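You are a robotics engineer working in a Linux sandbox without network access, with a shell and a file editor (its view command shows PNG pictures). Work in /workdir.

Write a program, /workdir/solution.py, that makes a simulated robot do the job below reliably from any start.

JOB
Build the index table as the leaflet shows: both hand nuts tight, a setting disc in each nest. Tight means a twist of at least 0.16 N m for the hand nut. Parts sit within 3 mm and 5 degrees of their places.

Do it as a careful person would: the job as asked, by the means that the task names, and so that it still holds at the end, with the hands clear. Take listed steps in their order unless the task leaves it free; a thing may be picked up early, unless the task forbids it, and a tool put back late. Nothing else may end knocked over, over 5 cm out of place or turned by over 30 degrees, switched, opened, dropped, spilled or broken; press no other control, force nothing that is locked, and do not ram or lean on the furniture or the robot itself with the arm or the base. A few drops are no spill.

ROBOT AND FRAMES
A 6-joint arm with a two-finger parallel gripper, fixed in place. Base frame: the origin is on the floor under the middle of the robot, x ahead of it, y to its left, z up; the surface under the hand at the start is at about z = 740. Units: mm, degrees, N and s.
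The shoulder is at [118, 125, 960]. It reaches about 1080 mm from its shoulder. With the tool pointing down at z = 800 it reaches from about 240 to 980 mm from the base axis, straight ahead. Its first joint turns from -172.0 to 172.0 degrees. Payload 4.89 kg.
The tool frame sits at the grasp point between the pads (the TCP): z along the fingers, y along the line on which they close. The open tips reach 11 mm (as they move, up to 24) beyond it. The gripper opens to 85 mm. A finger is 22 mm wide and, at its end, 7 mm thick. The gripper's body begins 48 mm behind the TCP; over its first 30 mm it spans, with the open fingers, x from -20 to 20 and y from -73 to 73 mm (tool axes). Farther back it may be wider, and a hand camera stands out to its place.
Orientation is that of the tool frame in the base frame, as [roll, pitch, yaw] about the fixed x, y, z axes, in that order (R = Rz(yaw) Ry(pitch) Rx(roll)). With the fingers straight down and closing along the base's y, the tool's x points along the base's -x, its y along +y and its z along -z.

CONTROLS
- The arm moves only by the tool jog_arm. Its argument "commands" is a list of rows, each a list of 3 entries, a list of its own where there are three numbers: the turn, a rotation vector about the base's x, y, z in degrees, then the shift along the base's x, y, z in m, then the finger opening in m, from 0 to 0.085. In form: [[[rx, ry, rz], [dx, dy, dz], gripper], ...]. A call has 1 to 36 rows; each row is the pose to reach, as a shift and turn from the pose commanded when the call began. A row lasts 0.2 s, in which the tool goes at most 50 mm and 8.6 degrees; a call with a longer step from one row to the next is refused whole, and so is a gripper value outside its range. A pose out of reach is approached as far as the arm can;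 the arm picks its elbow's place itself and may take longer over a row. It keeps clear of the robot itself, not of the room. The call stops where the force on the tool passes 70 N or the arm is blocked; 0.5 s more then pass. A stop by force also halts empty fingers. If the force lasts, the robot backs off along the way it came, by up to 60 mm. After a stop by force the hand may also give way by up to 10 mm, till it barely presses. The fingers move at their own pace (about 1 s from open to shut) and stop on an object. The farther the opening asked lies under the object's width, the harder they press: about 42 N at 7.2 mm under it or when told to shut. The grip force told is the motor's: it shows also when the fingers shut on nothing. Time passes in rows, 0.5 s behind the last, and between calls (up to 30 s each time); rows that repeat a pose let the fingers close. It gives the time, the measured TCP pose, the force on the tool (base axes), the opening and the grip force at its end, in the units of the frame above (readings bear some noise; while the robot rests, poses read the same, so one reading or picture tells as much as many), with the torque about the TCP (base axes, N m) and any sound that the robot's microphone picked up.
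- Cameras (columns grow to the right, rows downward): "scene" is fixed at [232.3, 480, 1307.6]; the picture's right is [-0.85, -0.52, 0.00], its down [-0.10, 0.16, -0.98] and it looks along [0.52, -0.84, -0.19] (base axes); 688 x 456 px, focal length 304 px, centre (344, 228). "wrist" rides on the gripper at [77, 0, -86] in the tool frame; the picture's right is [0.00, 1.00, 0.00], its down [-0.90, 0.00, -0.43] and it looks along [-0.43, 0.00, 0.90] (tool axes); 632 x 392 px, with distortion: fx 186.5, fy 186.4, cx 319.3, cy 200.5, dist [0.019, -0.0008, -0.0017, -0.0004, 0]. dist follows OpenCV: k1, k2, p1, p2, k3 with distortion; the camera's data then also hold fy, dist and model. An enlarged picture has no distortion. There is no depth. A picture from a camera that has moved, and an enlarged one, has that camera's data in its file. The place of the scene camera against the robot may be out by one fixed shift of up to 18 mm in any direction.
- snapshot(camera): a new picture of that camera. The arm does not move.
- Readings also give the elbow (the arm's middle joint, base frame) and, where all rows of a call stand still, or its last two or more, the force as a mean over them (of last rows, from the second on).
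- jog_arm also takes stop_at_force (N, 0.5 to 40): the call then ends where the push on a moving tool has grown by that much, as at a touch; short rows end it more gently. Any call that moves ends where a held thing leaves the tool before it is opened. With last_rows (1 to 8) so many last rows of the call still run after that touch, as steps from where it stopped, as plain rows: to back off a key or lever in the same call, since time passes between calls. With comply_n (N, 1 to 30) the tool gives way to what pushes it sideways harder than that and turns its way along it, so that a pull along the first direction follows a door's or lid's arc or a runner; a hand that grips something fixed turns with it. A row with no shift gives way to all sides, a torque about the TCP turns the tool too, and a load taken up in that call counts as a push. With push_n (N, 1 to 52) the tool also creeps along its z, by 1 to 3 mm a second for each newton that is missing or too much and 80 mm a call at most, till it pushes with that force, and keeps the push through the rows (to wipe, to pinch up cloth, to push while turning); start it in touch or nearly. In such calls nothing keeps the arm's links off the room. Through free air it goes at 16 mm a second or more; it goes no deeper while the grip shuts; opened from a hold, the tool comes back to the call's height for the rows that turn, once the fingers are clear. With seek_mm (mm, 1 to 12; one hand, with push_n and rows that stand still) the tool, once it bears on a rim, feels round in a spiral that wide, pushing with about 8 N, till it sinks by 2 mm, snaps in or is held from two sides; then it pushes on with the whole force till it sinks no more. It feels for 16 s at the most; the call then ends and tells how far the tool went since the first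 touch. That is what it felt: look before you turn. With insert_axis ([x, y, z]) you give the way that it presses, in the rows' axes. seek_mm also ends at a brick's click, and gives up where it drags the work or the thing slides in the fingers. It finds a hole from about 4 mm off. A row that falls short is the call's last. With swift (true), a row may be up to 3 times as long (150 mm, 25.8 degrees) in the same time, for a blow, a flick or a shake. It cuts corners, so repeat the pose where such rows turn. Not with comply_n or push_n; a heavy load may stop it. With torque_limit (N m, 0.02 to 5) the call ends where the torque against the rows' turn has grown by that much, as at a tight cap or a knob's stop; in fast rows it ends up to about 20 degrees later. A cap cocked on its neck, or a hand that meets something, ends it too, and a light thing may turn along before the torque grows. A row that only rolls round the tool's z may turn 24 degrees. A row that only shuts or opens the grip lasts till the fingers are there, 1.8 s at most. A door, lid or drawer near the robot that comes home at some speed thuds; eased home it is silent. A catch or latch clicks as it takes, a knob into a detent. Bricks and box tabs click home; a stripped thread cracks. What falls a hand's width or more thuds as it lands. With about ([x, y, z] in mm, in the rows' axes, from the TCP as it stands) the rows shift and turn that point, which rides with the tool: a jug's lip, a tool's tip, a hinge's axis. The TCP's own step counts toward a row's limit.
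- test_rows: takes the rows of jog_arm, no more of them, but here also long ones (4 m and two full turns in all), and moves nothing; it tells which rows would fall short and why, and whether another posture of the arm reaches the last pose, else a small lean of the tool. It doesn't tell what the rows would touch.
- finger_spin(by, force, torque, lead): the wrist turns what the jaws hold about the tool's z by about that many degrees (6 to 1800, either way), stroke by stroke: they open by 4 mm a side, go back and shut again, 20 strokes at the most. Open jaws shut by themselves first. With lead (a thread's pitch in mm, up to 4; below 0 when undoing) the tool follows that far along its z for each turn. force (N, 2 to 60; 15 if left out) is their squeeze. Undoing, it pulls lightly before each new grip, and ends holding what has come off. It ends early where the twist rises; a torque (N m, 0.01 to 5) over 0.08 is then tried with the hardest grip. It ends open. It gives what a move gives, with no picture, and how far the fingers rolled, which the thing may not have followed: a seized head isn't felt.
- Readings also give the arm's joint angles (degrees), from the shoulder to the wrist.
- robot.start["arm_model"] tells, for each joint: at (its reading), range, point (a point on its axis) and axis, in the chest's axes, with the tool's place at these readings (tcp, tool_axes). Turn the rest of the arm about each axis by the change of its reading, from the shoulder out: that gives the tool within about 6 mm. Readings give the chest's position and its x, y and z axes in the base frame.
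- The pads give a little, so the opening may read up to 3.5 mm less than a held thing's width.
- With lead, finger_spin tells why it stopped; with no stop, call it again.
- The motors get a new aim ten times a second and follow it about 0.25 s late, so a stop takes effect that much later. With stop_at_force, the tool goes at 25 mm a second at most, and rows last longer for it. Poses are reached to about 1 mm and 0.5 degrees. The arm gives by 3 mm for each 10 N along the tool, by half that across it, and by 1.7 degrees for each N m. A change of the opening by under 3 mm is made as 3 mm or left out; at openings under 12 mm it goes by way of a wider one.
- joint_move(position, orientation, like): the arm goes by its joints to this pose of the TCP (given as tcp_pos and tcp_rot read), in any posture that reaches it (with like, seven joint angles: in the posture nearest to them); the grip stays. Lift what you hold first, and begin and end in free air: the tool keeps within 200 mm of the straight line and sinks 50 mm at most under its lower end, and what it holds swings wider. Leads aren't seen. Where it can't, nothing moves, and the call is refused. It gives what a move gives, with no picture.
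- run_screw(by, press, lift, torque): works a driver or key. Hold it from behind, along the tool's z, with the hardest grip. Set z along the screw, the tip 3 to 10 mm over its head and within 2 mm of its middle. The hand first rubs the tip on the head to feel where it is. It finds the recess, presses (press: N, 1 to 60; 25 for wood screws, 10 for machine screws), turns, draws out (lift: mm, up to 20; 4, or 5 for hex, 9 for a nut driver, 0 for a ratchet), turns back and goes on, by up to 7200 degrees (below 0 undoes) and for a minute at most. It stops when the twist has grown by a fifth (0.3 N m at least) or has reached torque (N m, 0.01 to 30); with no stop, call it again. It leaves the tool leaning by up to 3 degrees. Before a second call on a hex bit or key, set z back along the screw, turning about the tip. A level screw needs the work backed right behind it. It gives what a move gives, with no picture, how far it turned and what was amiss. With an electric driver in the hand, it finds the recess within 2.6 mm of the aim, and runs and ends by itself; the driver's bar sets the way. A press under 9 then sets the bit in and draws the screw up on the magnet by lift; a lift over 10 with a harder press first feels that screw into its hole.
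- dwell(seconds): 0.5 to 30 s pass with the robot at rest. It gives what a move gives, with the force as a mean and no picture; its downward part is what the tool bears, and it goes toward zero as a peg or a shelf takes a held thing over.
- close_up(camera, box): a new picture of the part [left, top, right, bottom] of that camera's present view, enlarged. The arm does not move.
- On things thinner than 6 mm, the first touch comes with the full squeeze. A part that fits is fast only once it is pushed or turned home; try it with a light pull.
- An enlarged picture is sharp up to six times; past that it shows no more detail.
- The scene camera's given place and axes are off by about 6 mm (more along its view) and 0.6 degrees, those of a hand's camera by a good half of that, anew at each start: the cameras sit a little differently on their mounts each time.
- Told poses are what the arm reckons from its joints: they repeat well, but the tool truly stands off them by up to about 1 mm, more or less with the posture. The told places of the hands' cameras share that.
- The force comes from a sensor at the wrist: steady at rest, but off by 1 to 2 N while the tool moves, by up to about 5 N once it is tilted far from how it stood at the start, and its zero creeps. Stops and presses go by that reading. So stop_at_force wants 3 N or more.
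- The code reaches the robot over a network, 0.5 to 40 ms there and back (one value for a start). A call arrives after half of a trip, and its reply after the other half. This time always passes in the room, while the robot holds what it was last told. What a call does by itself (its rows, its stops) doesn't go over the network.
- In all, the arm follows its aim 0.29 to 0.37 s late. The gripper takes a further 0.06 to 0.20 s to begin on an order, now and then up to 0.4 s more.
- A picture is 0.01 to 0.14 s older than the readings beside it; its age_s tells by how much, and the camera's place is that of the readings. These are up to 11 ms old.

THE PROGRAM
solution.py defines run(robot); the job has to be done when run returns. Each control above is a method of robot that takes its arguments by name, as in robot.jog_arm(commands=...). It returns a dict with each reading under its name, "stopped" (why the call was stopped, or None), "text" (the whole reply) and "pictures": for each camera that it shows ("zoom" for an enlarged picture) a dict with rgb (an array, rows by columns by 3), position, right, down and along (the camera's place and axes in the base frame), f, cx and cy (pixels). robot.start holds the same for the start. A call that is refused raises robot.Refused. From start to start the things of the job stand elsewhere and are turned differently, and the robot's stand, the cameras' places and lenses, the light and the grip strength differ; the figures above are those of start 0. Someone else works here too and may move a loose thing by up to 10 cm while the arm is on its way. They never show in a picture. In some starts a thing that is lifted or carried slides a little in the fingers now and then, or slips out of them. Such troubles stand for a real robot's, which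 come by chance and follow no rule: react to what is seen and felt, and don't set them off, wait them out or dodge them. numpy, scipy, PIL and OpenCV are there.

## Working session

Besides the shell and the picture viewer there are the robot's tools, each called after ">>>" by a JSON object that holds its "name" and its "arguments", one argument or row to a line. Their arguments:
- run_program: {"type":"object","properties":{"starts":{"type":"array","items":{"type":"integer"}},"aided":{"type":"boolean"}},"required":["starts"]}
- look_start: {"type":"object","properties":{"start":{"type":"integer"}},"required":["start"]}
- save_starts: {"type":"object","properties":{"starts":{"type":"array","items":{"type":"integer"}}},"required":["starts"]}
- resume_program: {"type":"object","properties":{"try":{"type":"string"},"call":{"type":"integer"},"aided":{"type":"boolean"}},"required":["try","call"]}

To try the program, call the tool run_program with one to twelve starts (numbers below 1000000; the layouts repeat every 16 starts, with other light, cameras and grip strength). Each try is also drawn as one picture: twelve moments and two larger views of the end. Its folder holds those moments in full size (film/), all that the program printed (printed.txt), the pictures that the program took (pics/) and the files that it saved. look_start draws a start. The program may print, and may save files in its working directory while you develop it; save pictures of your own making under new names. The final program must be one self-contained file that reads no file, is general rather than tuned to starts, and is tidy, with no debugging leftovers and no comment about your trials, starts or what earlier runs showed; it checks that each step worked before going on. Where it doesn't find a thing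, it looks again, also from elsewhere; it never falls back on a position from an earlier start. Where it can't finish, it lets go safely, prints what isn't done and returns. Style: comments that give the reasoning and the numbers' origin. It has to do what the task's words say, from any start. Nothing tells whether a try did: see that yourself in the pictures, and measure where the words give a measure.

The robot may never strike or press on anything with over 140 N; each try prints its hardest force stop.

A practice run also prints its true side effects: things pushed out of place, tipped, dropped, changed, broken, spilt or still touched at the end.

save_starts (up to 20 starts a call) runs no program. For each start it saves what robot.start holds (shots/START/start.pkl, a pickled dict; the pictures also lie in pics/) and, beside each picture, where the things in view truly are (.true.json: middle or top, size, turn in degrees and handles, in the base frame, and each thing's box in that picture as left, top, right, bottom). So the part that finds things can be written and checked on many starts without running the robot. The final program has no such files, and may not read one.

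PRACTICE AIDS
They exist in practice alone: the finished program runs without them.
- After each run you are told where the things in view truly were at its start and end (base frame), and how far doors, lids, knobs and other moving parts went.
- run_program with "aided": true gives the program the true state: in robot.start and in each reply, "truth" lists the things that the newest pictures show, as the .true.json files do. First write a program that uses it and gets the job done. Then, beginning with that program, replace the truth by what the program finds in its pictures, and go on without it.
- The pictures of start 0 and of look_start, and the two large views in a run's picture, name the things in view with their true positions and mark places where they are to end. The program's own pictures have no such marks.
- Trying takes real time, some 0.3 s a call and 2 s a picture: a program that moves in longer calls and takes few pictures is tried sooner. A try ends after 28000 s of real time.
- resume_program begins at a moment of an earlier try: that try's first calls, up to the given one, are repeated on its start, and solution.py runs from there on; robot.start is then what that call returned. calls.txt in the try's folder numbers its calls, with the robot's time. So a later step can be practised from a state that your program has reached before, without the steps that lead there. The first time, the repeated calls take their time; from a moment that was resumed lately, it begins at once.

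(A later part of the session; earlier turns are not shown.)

>>> {"name": "run_program", "arguments": {
  "starts": [0,1,4,7,8,9,10,11,12,13,14,15]
}}

```text
start 0: the program ran to its end; ended at 427 s after 214 calls; force stops 0; side effects: none; picture: runs/017_start0/film.png
truly, at the start (base frame, mm): bed plate middle [569.0, -499.0, 788.0], turned -135.0 degrees; short bush middle [418.0, -468.0, 745.0], turned -4.0 degrees; tall bush middle [525.0, -370.0, 748.0], turned 145.0 degrees; driver wheel middle [278.0, -668.0, 759.0], turned -130.0 degrees; star wheel middle [420.0, -814.0, 755.0], turned -38.0 degrees; toothed pulley middle [619.0, -663.0, 750.0], turned -164.0 degrees; dial plate middle [714.0, -206.0, 753.0], turned -17.0 degrees; disc nest middle [924.0, -320.0, 748.0], turned -65.0 degrees; setting disc middle [179.0, -769.0, 746.0], turned 38.0 degrees; disc nest middle [909.0, -84.0, 748.0], turned -22.0 degrees; setting disc middle [461.0, -954.0, 746.0], turned 161.0 degrees; disc nest middle [949.0, -184.0, 748.0], turned -151.0 degrees; setting disc middle [205.0, -879.0, 746.0], turned -129.0 degrees; disc nest middle [937.0, -499.0, 748.0], turned -10.0 degrees; setting disc middle [361.0, -943.0, 746.0], turned 30.0 degrees; hand nut middle [459.0, -420.0, 750.0], turned 65.0 degrees
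truly, at the end (base frame, mm): bed plate middle [569.0, -499.0, 788.0], turned -135.0 degrees; short bush middle [534.0, -534.0, 762.0], turned 25.0 degrees; tall bush middle [608.0, -459.0, 765.0], turned 145.0 degrees; driver wheel middle [324.0, -651.0, 759.0], turned -135.0 degrees; star wheel middle [420.0, -814.0, 755.0], turned -38.0 degrees; toothed pulley middle [619.0, -663.0, 750.0], turned -164.0 degrees; dial plate middle [714.0, -206.0, 753.0], turned -17.0 degrees; disc nest middle [924.0, -320.0, 748.0], turned -65.0 degrees; disc nest middle [909.0, -84.0, 748.0], turned -22.0 degrees; setting disc middle [461.0, -954.0, 746.0], turned 161.0 degrees; disc nest middle [949.0, -184.0, 748.0], turned -151.0 degrees; disc nest middle [937.0, -499.0, 748.0], turned -10.0 degrees; setting disc middle [361.0, -943.0, 746.0], turned 30.0 degrees; hand nut middle [459.0, -420.0, 750.0], turned 65.0 degrees; hand nut middle [777.0, -494.0, 750.0], turned -157.0 degrees; leaflet middle [754.0, -765.0, 873.0], turned -139.0 degrees
driver wheel: the bed isn't where it was
driver wheel: the bed isn't where it was
driver wheel: the bed isn't where it was
driver wheel: the bed isn't where it was
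driver wheel: the bed isn't where it was
driver wheel: the bed isn't where it was
driver wheel: the driver wheel isn't where it was
driver wheel: the bed isn't where it was
Not done (the bed isn't where it was): driver wheel, star wheel, toothed pulley, hand nut on the driver post, dial plate, hand nut on the star post, disc nest 1, disc nest 2, disc nest 3, disc nest 4, setting disc 1, setting disc 2, setting disc 3, setting disc 4

start 1: the program ran to its end; ended at 465 s after 225 calls; force stops 0; side effects: none; picture: runs/017_start1/film.png
truly, at the start (base frame, mm): bed plate middle [548.0, -517.0, 788.0], turned 137.0 degrees; short bush middle [381.0, -389.0, 745.0], turned 41.0 degrees; tall bush middle [577.0, -238.0, 748.0], turned 68.0 degrees; driver wheel middle [228.0, -665.0, 759.0], turned -139.0 degrees; star wheel middle [436.0, -712.0, 755.0], turned -131.0 degrees; toothed pulley middle [316.0, -586.0, 750.0], turned -61.0 degrees; dial plate middle [985.0, -344.0, 753.0], turned 104.0 degrees; disc nest middle [706.0, -348.0, 748.0], turned -127.0 degrees; setting disc middle [294.0, -790.0, 746.0], turned -77.0 degrees; disc nest middle [688.0, -236.0, 748.0], turned -114.0 degrees; setting disc middle [154.0, -787.0, 746.0], turned -139.0 degrees; disc nest middle [851.0, -461.0, 748.0], turned -121.0 degrees; setting disc middle [226.0, -983.0, 746.0], turned -84.0 degrees; disc nest middle [805.0, -125.0, 748.0], turned 45.0 degrees; setting disc middle [175.0, -886.0, 746.0], turned 119.0 degrees; hand nut middle [77.0, -756.0, 750.0], turned 23.0 degrees
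truly, at the end (base frame, mm): bed plate middle [548.0, -517.0, 788.0], turned 137.0 degrees; short bush middle [511.0, -482.0, 762.0], turned 42.0 degrees; tall bush middle [588.0, -554.0, 765.0], turned 58.0 degrees; driver wheel middle [565.0, -290.0, 759.0], turned 137.0 degrees; star wheel middle [436.0, -712.0, 755.0], turned -131.0 degrees; toothed pulley middle [316.0, -586.0, 750.0], turned -61.0 degrees; dial plate middle [985.0, -344.0, 753.0], turned 104.0 degrees; disc nest middle [706.0, -348.0, 748.0], turned -127.0 degrees; setting disc middle [294.0, -790.0, 746.0], turned -77.0 degrees; disc nest middle [688.0, -236.0, 748.0], turned -114.0 degrees; setting disc middle [154.0, -787.0, 746.0], turned -139.0 degrees; disc nest middle [851.0, -461.0, 748.0], turned -121.0 degrees; setting disc middle [226.0, -983.0, 746.0], turned -84.0 degrees; disc nest middle [805.0, -125.0, 748.0], turned 45.0 degrees; setting disc middle [175.0, -886.0, 746.0], turned 119.0 degrees; hand nut middle [77.0, -756.0, 750.0], turned 23.0 degrees
driver wheel: the bed isn't where it was
driver wheel: the bed isn't where it was
driver wheel: the bed isn't where it was
driver wheel: the bed isn't where it was
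driver wheel: the bed isn't where it was
driver wheel: the bed isn't where it was
driver wheel: the bed isn't where it was
driver wheel: the bed isn't where it was
Not done (the bed isn't where it was): driver wheel, star wheel, toothed pulley, hand nut on the driver post, dial plate, hand nut on the star post, disc nest 1, disc nest 2, disc nest 3, disc nest 4, setting disc 1, setting disc 2, setting disc 3, setting disc 4

start 4: the program ran to its end; ended at 428 s after 206 calls; force stops 0; side effects: none; picture: runs/017_start4/film.png
truly, at the start (base frame, mm): bed plate middle [505.0, -515.0, 788.0], turned -132.0 degrees; short bush middle [460.0, -290.0, 745.0], turned 110.0 degrees; tall bush middle [331.0, -325.0, 748.0], turned -167.0 degrees; driver wheel middle [150.0, -559.0, 759.0], turned -34.0 degrees; star wheel middle [339.0, -697.0, 755.0], turned -119.0 degrees; toothed pulley middle [238.0, -455.0, 750.0], turned 50.0 degrees; dial plate middle [604.0, -207.0, 753.0], turned -137.0 degrees; disc nest middle [934.0, -372.0, 748.0], turned 15.0 degrees; setting disc middle [212.0, -735.0, 746.0], turned 41.0 degrees; disc nest middle [423.0, -367.0, 748.0], turned -130.0 degrees; setting disc middle [65.0, -806.0, 746.0], turned -162.0 degrees; disc nest middle [787.0, -143.0, 748.0], turned 55.0 degrees; setting disc middle [297.0, -971.0, 746.0], turned -105.0 degrees; disc nest middle [717.0, -35.0, 748.0], turned 31.0 degrees; setting disc middle [302.0, -834.0, 746.0], turned 61.0 degrees; hand nut middle [93.0, -717.0, 750.0], turned -6.0 degrees
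truly, at the end (base frame, mm): bed plate middle [505.0, -515.0, 788.0], turned -132.0 degrees; tall bush middle [542.0, -474.0, 765.0], turned -153.0 degrees; driver wheel middle [176.0, -589.0, 759.0], turned -132.0 degrees; star wheel middle [339.0, -697.0, 755.0], turned -119.0 degrees; toothed pulley middle [238.0, -455.0, 750.0], turned 50.0 degrees; dial plate middle [604.0, -207.0, 753.0], turned -137.0 degrees; disc nest middle [934.0, -372.0, 748.0], turned 15.0 degrees; setting disc middle [212.0, -735.0, 746.0], turned 41.0 degrees; disc nest middle [423.0, -367.0, 748.0], turned -130.0 degrees; setting disc middle [65.0, -806.0, 746.0], turned -162.0 degrees; disc nest middle [787.0, -143.0, 748.0], turned 55.0 degrees; setting disc middle [297.0, -971.0, 746.0], turned -105.0 degrees; disc nest middle [717.0, -35.0, 748.0], turned 31.0 degrees; setting disc middle [302.0, -834.0, 746.0], turned 61.0 degrees; hand nut middle [93.0, -717.0, 750.0], turned -6.0 degrees; hand nut middle [664.0, -336.0, 750.0], turned -103.0 degrees
driver wheel: the bed isn't where it was
driver wheel: the bed isn't where it was
driver wheel: the bed isn't where it was
driver wheel: the bed isn't where it was
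driver wheel: the part left the fingers
driver wheel: the driver wheel isn't where it was
driver wheel: the bed isn't where it was
driver wheel: the part left the fingers
Not done (the part left the fingers): driver wheel, star wheel, toothed pulley, hand nut on the driver post, dial plate, hand nut on the star post, disc nest 1, disc nest 2, disc nest 3, disc nest 4, setting disc 1, setting disc 2, setting disc 3, setting disc 4

start 7: the program ran to its end; ended at 410 s after 208 calls; force stops 0; side effects: none; picture: runs/017_start7/film.png
truly, at the start (base frame, mm): bed plate middle [437.0, -552.0, 788.0], turned -159.0 degrees; short bush middle [322.0, -400.0, 745.0], turned 156.0 degrees; tall bush middle [408.0, -353.0, 748.0], turned 51.0 degrees; driver wheel middle [140.0, -650.0, 759.0], turned -128.0 degrees; star wheel middle [249.0, -766.0, 755.0], turned -43.0 degrees; toothed pulley middle [291.0, -451.0, 750.0], turned -124.0 degrees; dial plate middle [557.0, -243.0, 753.0], turned 48.0 degrees; disc nest middle [861.0, -410.0, 748.0], turned 98.0 degrees; setting disc middle [106.0, -870.0, 746.0], turned 40.0 degrees; disc nest middle [637.0, -426.0, 748.0], turned -115.0 degrees; setting disc middle [-8.0, -773.0, 746.0], turned 26.0 degrees; disc nest middle [756.0, -345.0, 748.0], turned -28.0 degrees; setting disc middle [435.0, -917.0, 746.0], turned 149.0 degrees; disc nest middle [862.0, -248.0, 748.0], turned -79.0 degrees; setting disc middle [172.0, -913.0, 746.0], turned -66.0 degrees; hand nut middle [179.0, -518.0, 750.0], turned 89.0 degrees
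truly, at the end (base frame, mm): bed plate middle [437.0, -552.0, 788.0], turned -159.0 degrees; short bush middle [390.0, -569.0, 762.0], turned -171.0 degrees; tall bush middle [488.0, -533.0, 765.0], turned 37.0 degrees; driver wheel middle [414.0, -375.0, 759.0], turned -159.0 degrees; star wheel middle [249.0, -766.0, 755.0], turned -43.0 degrees; toothed pulley middle [291.0, -451.0, 750.0], turned -124.0 degrees; dial plate middle [557.0, -243.0, 753.0], turned 48.0 degrees; disc nest middle [861.0, -410.0, 748.0], turned 98.0 degrees; setting disc middle [106.0, -870.0, 746.0], turned 40.0 degrees; disc nest middle [637.0, -426.0, 748.0], turned -115.0 degrees; setting disc middle [-8.0, -773.0, 746.0], turned 26.0 degrees; disc nest middle [756.0, -345.0, 748.0], turned -28.0 degrees; setting disc middle [435.0, -917.0, 746.0], turned 149.0 degrees; disc nest middle [862.0, -248.0, 748.0], turned -79.0 degrees; setting disc middle [172.0, -913.0, 746.0], turned -66.0 degrees; hand nut middle [179.0, -518.0, 750.0], turned 89.0 degrees
driver wheel: the bed isn't where it was
driver wheel: the bed isn't where it was
driver wheel: the bed isn't where it was
driver wheel: the bed isn't where it was
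driver wheel: the bed isn't where it was
driver wheel: the bed isn't where it was
driver wheel: the bed isn't where it was
driver wheel: the bed isn't where it was
Not done (the bed isn't where it was): driver wheel, star wheel, toothed pulley, hand nut on the driver post, dial plate, hand nut on the star post, disc nest 1, disc nest 2, disc nest 3, disc nest 4, setting disc 1, setting disc 2, setting disc 3, setting disc 4

start 8: the program ran to its end; ended at 416 s after 206 calls; force stops 0; side effects: none; picture: runs/017_start8/film.png
truly, at the start (base frame, mm): bed plate middle [508.0, -503.0, 788.0], turned -127.0 degrees; short bush middle [396.0, -347.0, 745.0], turned -156.0 degrees; tall bush middle [625.0, -576.0, 748.0], turned -5.0 degrees; driver wheel middle [174.0, -552.0, 759.0], turned 62.0 degrees; star wheel middle [334.0, -761.0, 755.0], turned 34.0 degrees; toothed pulley middle [441.0, -298.0, 750.0], turned 63.0 degrees; dial plate middle [650.0, -201.0, 753.0], turned -40.0 degrees; disc nest middle [719.0, -357.0, 748.0], turned 103.0 degrees; setting disc middle [73.0, -640.0, 746.0], turned -55.0 degrees; disc nest middle [816.0, -269.0, 748.0], turned -35.0 degrees; setting disc middle [145.0, -802.0, 746.0], turned -136.0 degrees; disc nest middle [873.0, -165.0, 748.0], turned 47.0 degrees; setting disc middle [224.0, -844.0, 746.0], turned -105.0 degrees; disc nest middle [913.0, -319.0, 748.0], turned 12.0 degrees; setting disc middle [106.0, -726.0, 746.0], turned 60.0 degrees; hand nut middle [531.0, -774.0, 750.0], turned 3.0 degrees
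truly, at the end (base frame, mm): bed plate middle [508.0, -503.0, 788.0], turned -127.0 degrees; short bush middle [478.0, -543.0, 762.0], turned -116.0 degrees; tall bush middle [541.0, -460.0, 765.0], turned 31.0 degrees; driver wheel middle [233.0, -590.0, 759.0], turned -127.0 degrees; star wheel middle [334.0, -761.0, 755.0], turned 34.0 degrees; toothed pulley middle [441.0, -298.0, 750.0], turned 63.0 degrees; dial plate middle [650.0, -201.0, 753.0], turned -40.0 degrees; disc nest middle [719.0, -357.0, 748.0], turned 103.0 degrees; setting disc middle [73.0, -640.0, 746.0], turned -55.0 degrees; disc nest middle [816.0, -269.0, 748.0], turned -35.0 degrees; setting disc middle [145.0, -802.0, 746.0], turned -136.0 degrees; disc nest middle [873.0, -165.0, 748.0], turned 47.0 degrees; setting disc middle [224.0, -844.0, 746.0], turned -105.0 degrees; disc nest middle [913.0, -319.0, 748.0], turned 12.0 degrees; setting disc middle [106.0, -726.0, 746.0], turned 60.0 degrees; hand nut middle [531.0, -774.0, 750.0], turned 3.0 degrees
driver wheel: the bed isn't where it was
driver wheel: the bed isn't where it was
driver wheel: the bed isn't where it was
driver wheel: the bed isn't where it was
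driver wheel: the bed isn't where it was
driver wheel: the bed isn't where it was
driver wheel: the bed isn't where it was
driver wheel: the bed isn't where it was
Not done (the bed isn't where it was): driver wheel, star wheel, toothed pulley, hand nut on the driver post, dial plate, hand nut on the star post, disc nest 1, disc nest 2, disc nest 3, disc nest 4, setting disc 1, setting disc 2, setting disc 3, setting disc 4

start 9: the program ran to its end; ended at 449 s after 221 calls; force stops 0; side effects: none; picture: runs/017_start9/film.png
truly, at the start (base frame, mm): bed plate middle [486.0, -453.0, 788.0], turned -127.0 degrees; short bush middle [574.0, -597.0, 745.0], turned -158.0 degrees; tall bush middle [485.0, -267.0, 748.0], turned 37.0 degrees; driver wheel middle [229.0, -598.0, 759.0], turned -135.0 degrees; star wheel middle [347.0, -677.0, 755.0], turned 42.0 degrees; toothed pulley middle [141.0, -541.0, 750.0], turned 24.0 degrees; dial plate middle [666.0, -232.0, 753.0], turned 136.0 degrees; disc nest middle [928.0, -237.0, 748.0], turned 59.0 degrees; setting disc middle [93.0, -758.0, 746.0], turned 132.0 degrees; disc nest middle [757.0, -318.0, 748.0], turned -135.0 degrees; setting disc middle [96.0, -642.0, 746.0], turned 91.0 degrees; disc nest middle [843.0, -459.0, 748.0], turned 16.0 degrees; setting disc middle [384.0, -790.0, 746.0], turned 141.0 degrees; disc nest middle [809.0, -94.0, 748.0], turned -143.0 degrees; setting disc middle [259.0, -776.0, 746.0], turned -178.0 degrees; hand nut middle [350.0, -344.0, 750.0], turned 148.0 degrees
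truly, at the end (base frame, mm): bed plate middle [486.0, -453.0, 788.0], turned -127.0 degrees; driver wheel middle [244.0, -554.0, 759.0], turned -127.0 degrees; star wheel middle [347.0, -677.0, 755.0], turned 42.0 degrees; toothed pulley middle [141.0, -541.0, 750.0], turned 24.0 degrees; disc nest middle [928.0, -237.0, 748.0], turned 59.0 degrees; setting disc middle [93.0, -758.0, 746.0], turned 132.0 degrees; disc nest middle [757.0, -318.0, 748.0], turned -135.0 degrees; setting disc middle [96.0, -642.0, 746.0], turned 91.0 degrees; disc nest middle [843.0, -459.0, 748.0], turned 16.0 degrees; setting disc middle [384.0, -790.0, 746.0], turned 141.0 degrees; setting disc middle [259.0, -776.0, 746.0], turned -178.0 degrees; hand nut middle [350.0, -344.0, 750.0], turned 148.0 degrees
driver wheel: the bed isn't where it was
driver wheel: the bed isn't where it was
driver wheel: the bed isn't where it was
driver wheel: the bed isn't where it was
driver wheel: the bed isn't where it was
driver wheel: the bed isn't where it was
driver wheel: the bed isn't where it was
driver wheel: the bed isn't where it was
Not done (the bed isn't where it was): driver wheel, star wheel, toothed pulley, hand nut on the driver post, dial plate, hand nut on the star post, disc nest 1, disc nest 2, disc nest 3, disc nest 4, setting disc 1, setting disc 2, setting disc 3, setting disc 4

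start 10: the program ran to its end; ended at 513 s after 233 calls; force stops 0; side effects: none; picture: runs/017_start10/film.png
truly, at the start (base frame, mm): bed plate middle [607.0, -487.0, 788.0], turned 37.0 degrees; short bush middle [636.0, -251.0, 745.0], turned 23.0 degrees; tall bush middle [443.0, -409.0, 748.0], turned -48.0 degrees; driver wheel middle [303.0, -540.0, 759.0], turned -141.0 degrees; star wheel middle [415.0, -663.0, 755.0], turned -127.0 degrees; toothed pulley middle [579.0, -293.0, 750.0], turned 10.0 degrees; dial plate middle [716.0, -152.0, 753.0], turned -49.0 degrees; disc nest middle [814.0, -385.0, 748.0], turned 163.0 degrees; setting disc middle [182.0, -620.0, 746.0], turned -164.0 degrees; disc nest middle [822.0, -268.0, 748.0], turned -145.0 degrees; setting disc middle [278.0, -700.0, 746.0], turned 92.0 degrees; disc nest middle [913.0, -160.0, 748.0], turned 22.0 degrees; setting disc middle [296.0, -796.0, 746.0], turned -151.0 degrees; disc nest middle [890.0, -5.0, 748.0], turned 45.0 degrees; setting disc middle [470.0, -783.0, 746.0], turned -115.0 degrees; hand nut middle [388.0, -446.0, 750.0], turned -14.0 degrees
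truly, at the end (base frame, mm): bed plate middle [607.0, -487.0, 788.0], turned 37.0 degrees; short bush middle [647.0, -457.0, 762.0], turned 76.0 degrees; driver wheel middle [294.0, -519.0, 759.0], turned 37.0 degrees; star wheel middle [415.0, -663.0, 755.0], turned -127.0 degrees; toothed pulley middle [579.0, -293.0, 750.0], turned 10.0 degrees; dial plate middle [716.0, -152.0, 753.0], turned -49.0 degrees; disc nest middle [814.0, -385.0, 748.0], turned 163.0 degrees; setting disc middle [182.0, -620.0, 746.0], turned -164.0 degrees; disc nest middle [822.0, -268.0, 748.0], turned -145.0 degrees; setting disc middle [278.0, -700.0, 746.0], turned 92.0 degrees; disc nest middle [913.0, -160.0, 748.0], turned 22.0 degrees; setting disc middle [296.0, -796.0, 746.0], turned -151.0 degrees; disc nest middle [890.0, -5.0, 748.0], turned 45.0 degrees; setting disc middle [470.0, -783.0, 746.0], turned -115.0 degrees; hand nut middle [388.0, -446.0, 750.0], turned -14.0 degrees; hand nut middle [488.0, -296.0, 750.0], turned 58.0 degrees
driver wheel: the bed isn't where it was
driver wheel: the bed isn't where it was
driver wheel: the bed isn't where it was
driver wheel: the bed isn't where it was
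driver wheel: the bed isn't where it was
driver wheel: the bed isn't where it was
driver wheel: the bed isn't where it was
driver wheel: the bed isn't where it was
Not done (the bed isn't where it was): driver wheel, star wheel, toothed pulley, hand nut on the driver post, dial plate, hand nut on the star post, disc nest 1, disc nest 2, disc nest 3, disc nest 4, setting disc 1, setting disc 2, setting disc 3, setting disc 4

start 11: the program ran to its end; ended at 514 s after 238 calls; force stops 0; side effects: none; picture: runs/017_start11/film.png
truly, at the start (base frame, mm): bed plate middle [543.0, -378.0, 788.0], turned 45.0 degrees; short bush middle [550.0, -195.0, 745.0], turned 157.0 degrees; tall bush middle [707.0, -433.0, 748.0], turned -132.0 degrees; driver wheel middle [269.0, -495.0, 759.0], turned 134.0 degrees; star wheel middle [441.0, -621.0, 755.0], turned -119.0 degrees; toothed pulley middle [342.0, -358.0, 750.0], turned -37.0 degrees; dial plate middle [659.0, -102.0, 753.0], turned -136.0 degrees; disc nest middle [956.0, -284.0, 748.0], turned 55.0 degrees; setting disc middle [174.0, -614.0, 746.0], turned 132.0 degrees; disc nest middle [798.0, -281.0, 748.0], turned 34.0 degrees; setting disc middle [235.0, -834.0, 746.0], turned -152.0 degrees; disc nest middle [940.0, -115.0, 748.0], turned 7.0 degrees; setting disc middle [317.0, -696.0, 746.0], turned 0.0 degrees; disc nest middle [842.0, -154.0, 748.0], turned 98.0 degrees; setting disc middle [445.0, -832.0, 746.0], turned 37.0 degrees; hand nut middle [424.0, -288.0, 750.0], turned -119.0 degrees
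truly, at the end (base frame, mm): bed plate middle [543.0, -378.0, 788.0], turned 45.0 degrees; short bush middle [579.0, -343.0, 762.0], turned 140.0 degrees; tall bush middle [504.0, -416.0, 765.0], turned -175.0 degrees; driver wheel middle [296.0, -493.0, 759.0], turned 45.0 degrees; star wheel middle [441.0, -621.0, 755.0], turned -119.0 degrees; toothed pulley middle [342.0, -358.0, 750.0], turned -37.0 degrees; dial plate middle [659.0, -102.0, 753.0], turned -136.0 degrees; disc nest middle [956.0, -284.0, 748.0], turned 55.0 degrees; setting disc middle [174.0, -614.0, 746.0], turned 132.0 degrees; disc nest middle [798.0, -281.0, 748.0], turned 34.0 degrees; disc nest middle [940.0, -115.0, 748.0], turned 7.0 degrees; setting disc middle [317.0, -696.0, 746.0], turned 0.0 degrees; disc nest middle [842.0, -154.0, 748.0], turned 98.0 degrees; setting disc middle [445.0, -832.0, 746.0], turned 37.0 degrees; hand nut middle [424.0, -288.0, 750.0], turned -119.0 degrees; hand nut middle [430.0, -218.0, 750.0], turned -52.0 degrees
driver wheel: the bed isn't where it was
driver wheel: the bed isn't where it was
driver wheel: the bed isn't where it was
driver wheel: the bed isn't where it was
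driver wheel: the bed isn't where it was
driver wheel: the bed isn't where it was
driver wheel: the bed isn't where it was
driver wheel: the bed isn't where it was
Not done (the bed isn't where it was): driver wheel, star wheel, toothed pulley, hand nut on the driver post, dial plate, hand nut on the star post, disc nest 1, disc nest 2, disc nest 3, disc nest 4, setting disc 1, setting disc 2, setting disc 3, setting disc 4

start 12: the program ran to its end; ended at 419 s after 208 calls; force stops 0; side effects: none; picture: runs/017_start12/film.png
truly, at the start (base frame, mm): bed plate middle [423.0, -514.0, 788.0], turned -138.0 degrees; short bush middle [517.0, -330.0, 745.0], turned -132.0 degrees; tall bush middle [369.0, -277.0, 748.0], turned 72.0 degrees; driver wheel middle [151.0, -613.0, 759.0], turned -135.0 degrees; star wheel middle [304.0, -923.0, 755.0], turned -53.0 degrees; toothed pulley middle [298.0, -401.0, 750.0], turned -153.0 degrees; dial plate middle [578.0, -220.0, 753.0], turned -130.0 degrees; disc nest middle [670.0, -387.0, 748.0], turned -145.0 degrees; setting disc middle [79.0, -766.0, 746.0], turned 102.0 degrees; disc nest middle [427.0, -322.0, 748.0], turned 43.0 degrees; setting disc middle [2.0, -825.0, 746.0], turned -94.0 degrees; disc nest middle [842.0, -372.0, 748.0], turned -19.0 degrees; setting disc middle [272.0, -737.0, 746.0], turned -119.0 degrees; disc nest middle [672.0, -82.0, 748.0], turned -58.0 degrees; setting disc middle [142.0, -944.0, 746.0], turned -22.0 degrees; hand nut middle [16.0, -657.0, 750.0], turned 72.0 degrees
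truly, at the end (base frame, mm): bed plate middle [423.0, -514.0, 788.0], turned -138.0 degrees; short bush middle [386.0, -548.0, 762.0], turned -90.0 degrees; tall bush middle [464.0, -478.0, 765.0], turned 116.0 degrees; driver wheel middle [160.0, -642.0, 759.0], turned -138.0 degrees; star wheel middle [304.0, -923.0, 755.0], turned -53.0 degrees; toothed pulley middle [298.0, -401.0, 750.0], turned -153.0 degrees; dial plate middle [578.0, -220.0, 753.0], turned -130.0 degrees; disc nest middle [670.0, -387.0, 748.0], turned -145.0 degrees; setting disc middle [79.0, -766.0, 746.0], turned 102.0 degrees; disc nest middle [427.0, -322.0, 748.0], turned 43.0 degrees; setting disc middle [2.0, -825.0, 746.0], turned -94.0 degrees; disc nest middle [842.0, -372.0, 748.0], turned -19.0 degrees; setting disc middle [272.0, -737.0, 746.0], turned -119.0 degrees; disc nest middle [672.0, -82.0, 748.0], turned -58.0 degrees; setting disc middle [142.0, -944.0, 746.0], turned -22.0 degrees; hand nut middle [16.0, -657.0, 750.0], turned 72.0 degrees
driver wheel: the driver wheel isn't where it was
driver wheel: the bed isn't where it was
driver wheel: the bed isn't where it was
driver wheel: the bed isn't where it was
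driver wheel: the bed isn't where it was
driver wheel: the bed isn't where it was
driver wheel: the bed isn't where it was
driver wheel: the bed isn't where it was
Not done (the bed isn't where it was): driver wheel, star wheel, toothed pulley, hand nut on the driver post, dial plate, hand nut on the star post, disc nest 1, disc nest 2, disc nest 3, disc nest 4, setting disc 1, setting disc 2, setting disc 3, setting disc 4

start 13: the program ran to its end; ended at 468 s after 226 calls; force stops 0; side effects: none; picture: runs/017_start13/film.png
truly, at the start (base frame, mm): bed plate middle [519.0, -533.0, 788.0], turned -136.0 degrees; short bush middle [403.0, -456.0, 745.0], turned -115.0 degrees; tall bush middle [728.0, -458.0, 748.0], turned 3.0 degrees; driver wheel middle [222.0, -610.0, 759.0], turned 49.0 degrees; star wheel middle [379.0, -760.0, 755.0], turned -134.0 degrees; toothed pulley middle [114.0, -732.0, 750.0], turned -44.0 degrees; dial plate middle [618.0, -190.0, 753.0], turned 43.0 degrees; disc nest middle [685.0, -355.0, 748.0], turned -163.0 degrees; setting disc middle [92.0, -843.0, 746.0], turned -26.0 degrees; disc nest middle [838.0, -346.0, 748.0], turned -135.0 degrees; setting disc middle [231.0, -875.0, 746.0], turned -138.0 degrees; disc nest middle [861.0, -234.0, 748.0], turned -47.0 degrees; setting disc middle [224.0, -769.0, 746.0], turned 122.0 degrees; disc nest middle [788.0, -65.0, 748.0], turned -41.0 degrees; setting disc middle [32.0, -708.0, 746.0], turned 174.0 degrees; hand nut middle [346.0, -425.0, 750.0], turned -34.0 degrees
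truly, at the end (base frame, mm): bed plate middle [519.0, -533.0, 788.0], turned -136.0 degrees; driver wheel middle [239.0, -618.0, 759.0], turned -136.0 degrees; star wheel middle [379.0, -760.0, 755.0], turned -134.0 degrees; toothed pulley middle [114.0, -732.0, 750.0], turned -44.0 degrees; dial plate middle [618.0, -190.0, 753.0], turned 43.0 degrees; disc nest middle [685.0, -355.0, 748.0], turned -163.0 degrees; setting disc middle [92.0, -843.0, 746.0], turned -26.0 degrees; setting disc middle [231.0, -875.0, 746.0], turned -138.0 degrees; disc nest middle [861.0, -234.0, 748.0], turned -47.0 degrees; setting disc middle [224.0, -769.0, 746.0], turned 122.0 degrees; disc nest middle [788.0, -65.0, 748.0], turned -41.0 degrees; setting disc middle [32.0, -708.0, 746.0], turned 174.0 degrees; hand nut middle [346.0, -425.0, 750.0], turned -34.0 degrees; hand nut middle [766.0, -269.0, 750.0], turned 136.0 degrees; leaflet middle [660.0, -753.0, 873.0], turned -139.0 degrees
driver wheel: the bed isn't where it was
driver wheel: the bed isn't where it was
driver wheel: the bed isn't where it was
driver wheel: the bed isn't where it was
driver wheel: the bed isn't where it was
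driver wheel: the bed isn't where it was
driver wheel: the bed isn't where it was
driver wheel: the bed isn't where it was
Not done (the bed isn't where it was): driver wheel, star wheel, toothed pulley, hand nut on the driver post, dial plate, hand nut on the star post, disc nest 1, disc nest 2, disc nest 3, disc nest 4, setting disc 1, setting disc 2, setting disc 3, setting disc 4

start 14: the program ran to its end; ended at 475 s after 238 calls; force stops 0; side effects: none; picture: runs/017_start14/film.png
truly, at the start (base frame, mm): bed plate middle [451.0, -437.0, 788.0], turned -133.0 degrees; short bush middle [386.0, -225.0, 745.0], turned 161.0 degrees; tall bush middle [693.0, -401.0, 748.0], turned -14.0 degrees; driver wheel middle [243.0, -679.0, 759.0], turned 144.0 degrees; star wheel middle [335.0, -903.0, 755.0], turned 143.0 degrees; toothed pulley middle [200.0, -450.0, 750.0], turned -62.0 degrees; dial plate middle [600.0, -220.0, 753.0], turned -136.0 degrees; disc nest middle [884.0, -161.0, 748.0], turned 132.0 degrees; setting disc middle [143.0, -837.0, 746.0], turned -133.0 degrees; disc nest middle [749.0, -331.0, 748.0], turned -136.0 degrees; setting disc middle [72.0, -747.0, 746.0], turned 166.0 degrees; disc nest middle [824.0, -235.0, 748.0], turned -135.0 degrees; setting disc middle [455.0, -642.0, 746.0], turned 37.0 degrees; disc nest middle [705.0, -86.0, 748.0], turned -56.0 degrees; setting disc middle [464.0, -833.0, 746.0], turned -13.0 degrees; hand nut middle [241.0, -392.0, 750.0], turned 19.0 degrees
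truly, at the end (base frame, mm): bed plate middle [451.0, -437.0, 788.0], turned -133.0 degrees; short bush middle [417.0, -473.0, 762.0], turned 145.0 degrees; tall bush middle [488.0, -396.0, 765.0], turned -59.0 degrees; driver wheel middle [272.0, -653.0, 759.0], turned -133.0 degrees; star wheel middle [335.0, -903.0, 755.0], turned 143.0 degrees; toothed pulley middle [200.0, -450.0, 750.0], turned -62.0 degrees; dial plate middle [600.0, -220.0, 753.0], turned -136.0 degrees; disc nest middle [884.0, -161.0, 748.0], turned 132.0 degrees; disc nest middle [749.0, -331.0, 748.0], turned -136.0 degrees; disc nest middle [824.0, -235.0, 748.0], turned -135.0 degrees; setting disc middle [455.0, -642.0, 746.0], turned 37.0 degrees; disc nest middle [705.0, -86.0, 748.0], turned -56.0 degrees; setting disc middle [464.0, -833.0, 746.0], turned -13.0 degrees; hand nut middle [241.0, -392.0, 750.0], turned 19.0 degrees; hand nut middle [393.0, -292.0, 750.0], turned -124.0 degrees; drive belts carton middle [396.0, -1061.0, 780.0], turned -132.0 degrees
driver wheel: the bed isn't where it was
driver wheel: the bed isn't where it was
driver wheel: the bed isn't where it was
driver wheel: the bed isn't where it was
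driver wheel: the bed isn't where it was
driver wheel: the bed isn't where it was
driver wheel: the bed isn't where it was
driver wheel: the bed isn't where it was
Not done (the bed isn't where it was): driver wheel, star wheel, toothed pulley, hand nut on the driver post, dial plate, hand nut on the star post, disc nest 1, disc nest 2, disc nest 3, disc nest 4, setting disc 1, setting disc 2, setting disc 3, setting disc 4

start 15: the program ran to its end; ended at 475 s after 222 calls; force stops 0; side effects: none; picture: runs/017_start15/film.png
truly, at the start (base frame, mm): bed plate middle [427.0, -520.0, 788.0], turned 44.0 degrees; short bush middle [409.0, -317.0, 745.0], turned -47.0 degrees; tall bush middle [436.0, -713.0, 748.0], turned -10.0 degrees; driver wheel middle [217.0, -676.0, 759.0], turned 134.0 degrees; star wheel middle [146.0, -864.0, 755.0], turned 72.0 degrees; toothed pulley middle [579.0, -583.0, 750.0], turned -150.0 degrees; dial plate middle [566.0, -299.0, 753.0], turned -48.0 degrees; disc nest middle [648.0, -442.0, 748.0], turned -117.0 degrees; setting disc middle [37.0, -676.0, 746.0], turned 169.0 degrees; disc nest middle [661.0, -158.0, 748.0], turned 159.0 degrees; setting disc middle [-49.0, -840.0, 746.0], turned -157.0 degrees; disc nest middle [751.0, -285.0, 748.0], turned 132.0 degrees; setting disc middle [323.0, -769.0, 746.0], turned 14.0 degrees; disc nest middle [810.0, -588.0, 748.0], turned 39.0 degrees; setting disc middle [400.0, -968.0, 746.0], turned -90.0 degrees; hand nut middle [266.0, -499.0, 750.0], turned 37.0 degrees
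truly, at the end (base frame, mm): bed plate middle [427.0, -520.0, 788.0], turned 44.0 degrees; short bush middle [463.0, -485.0, 762.0], turned -49.0 degrees; tall bush middle [388.0, -558.0, 765.0], turned 4.0 degrees; driver wheel middle [216.0, -672.0, 759.0], turned 44.0 degrees; star wheel middle [146.0, -864.0, 755.0], turned 72.0 degrees; toothed pulley middle [579.0, -583.0, 750.0], turned -150.0 degrees; dial plate middle [566.0, -299.0, 753.0], turned -48.0 degrees; disc nest middle [648.0, -442.0, 748.0], turned -117.0 degrees; setting disc middle [37.0, -676.0, 746.0], turned 169.0 degrees; disc nest middle [661.0, -158.0, 748.0], turned 159.0 degrees; setting disc middle [-49.0, -840.0, 746.0], turned -157.0 degrees; disc nest middle [751.0, -285.0, 748.0], turned 132.0 degrees; setting disc middle [323.0, -769.0, 746.0], turned 14.0 degrees; disc nest middle [810.0, -588.0, 748.0], turned 39.0 degrees; setting disc middle [400.0, -968.0, 746.0], turned -90.0 degrees; hand nut middle [266.0, -499.0, 750.0], turned 37.0 degrees
driver wheel: the bed isn't where it was
driver wheel: the part left the fingers
driver wheel: the bed isn't where it was
driver wheel: the bed isn't where it was
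driver wheel: the bed isn't where it was
driver wheel: the bed isn't where it was
driver wheel: the bed isn't where it was
driver wheel: the bed isn't where it was
Not done (the bed isn't where it was): driver wheel, star wheel, toothed pulley, hand nut on the driver post, dial plate, hand nut on the star post, disc nest 1, disc nest 2, disc nest 3, disc nest 4, setting disc 1, setting disc 2, setting disc 3, setting disc 4
```

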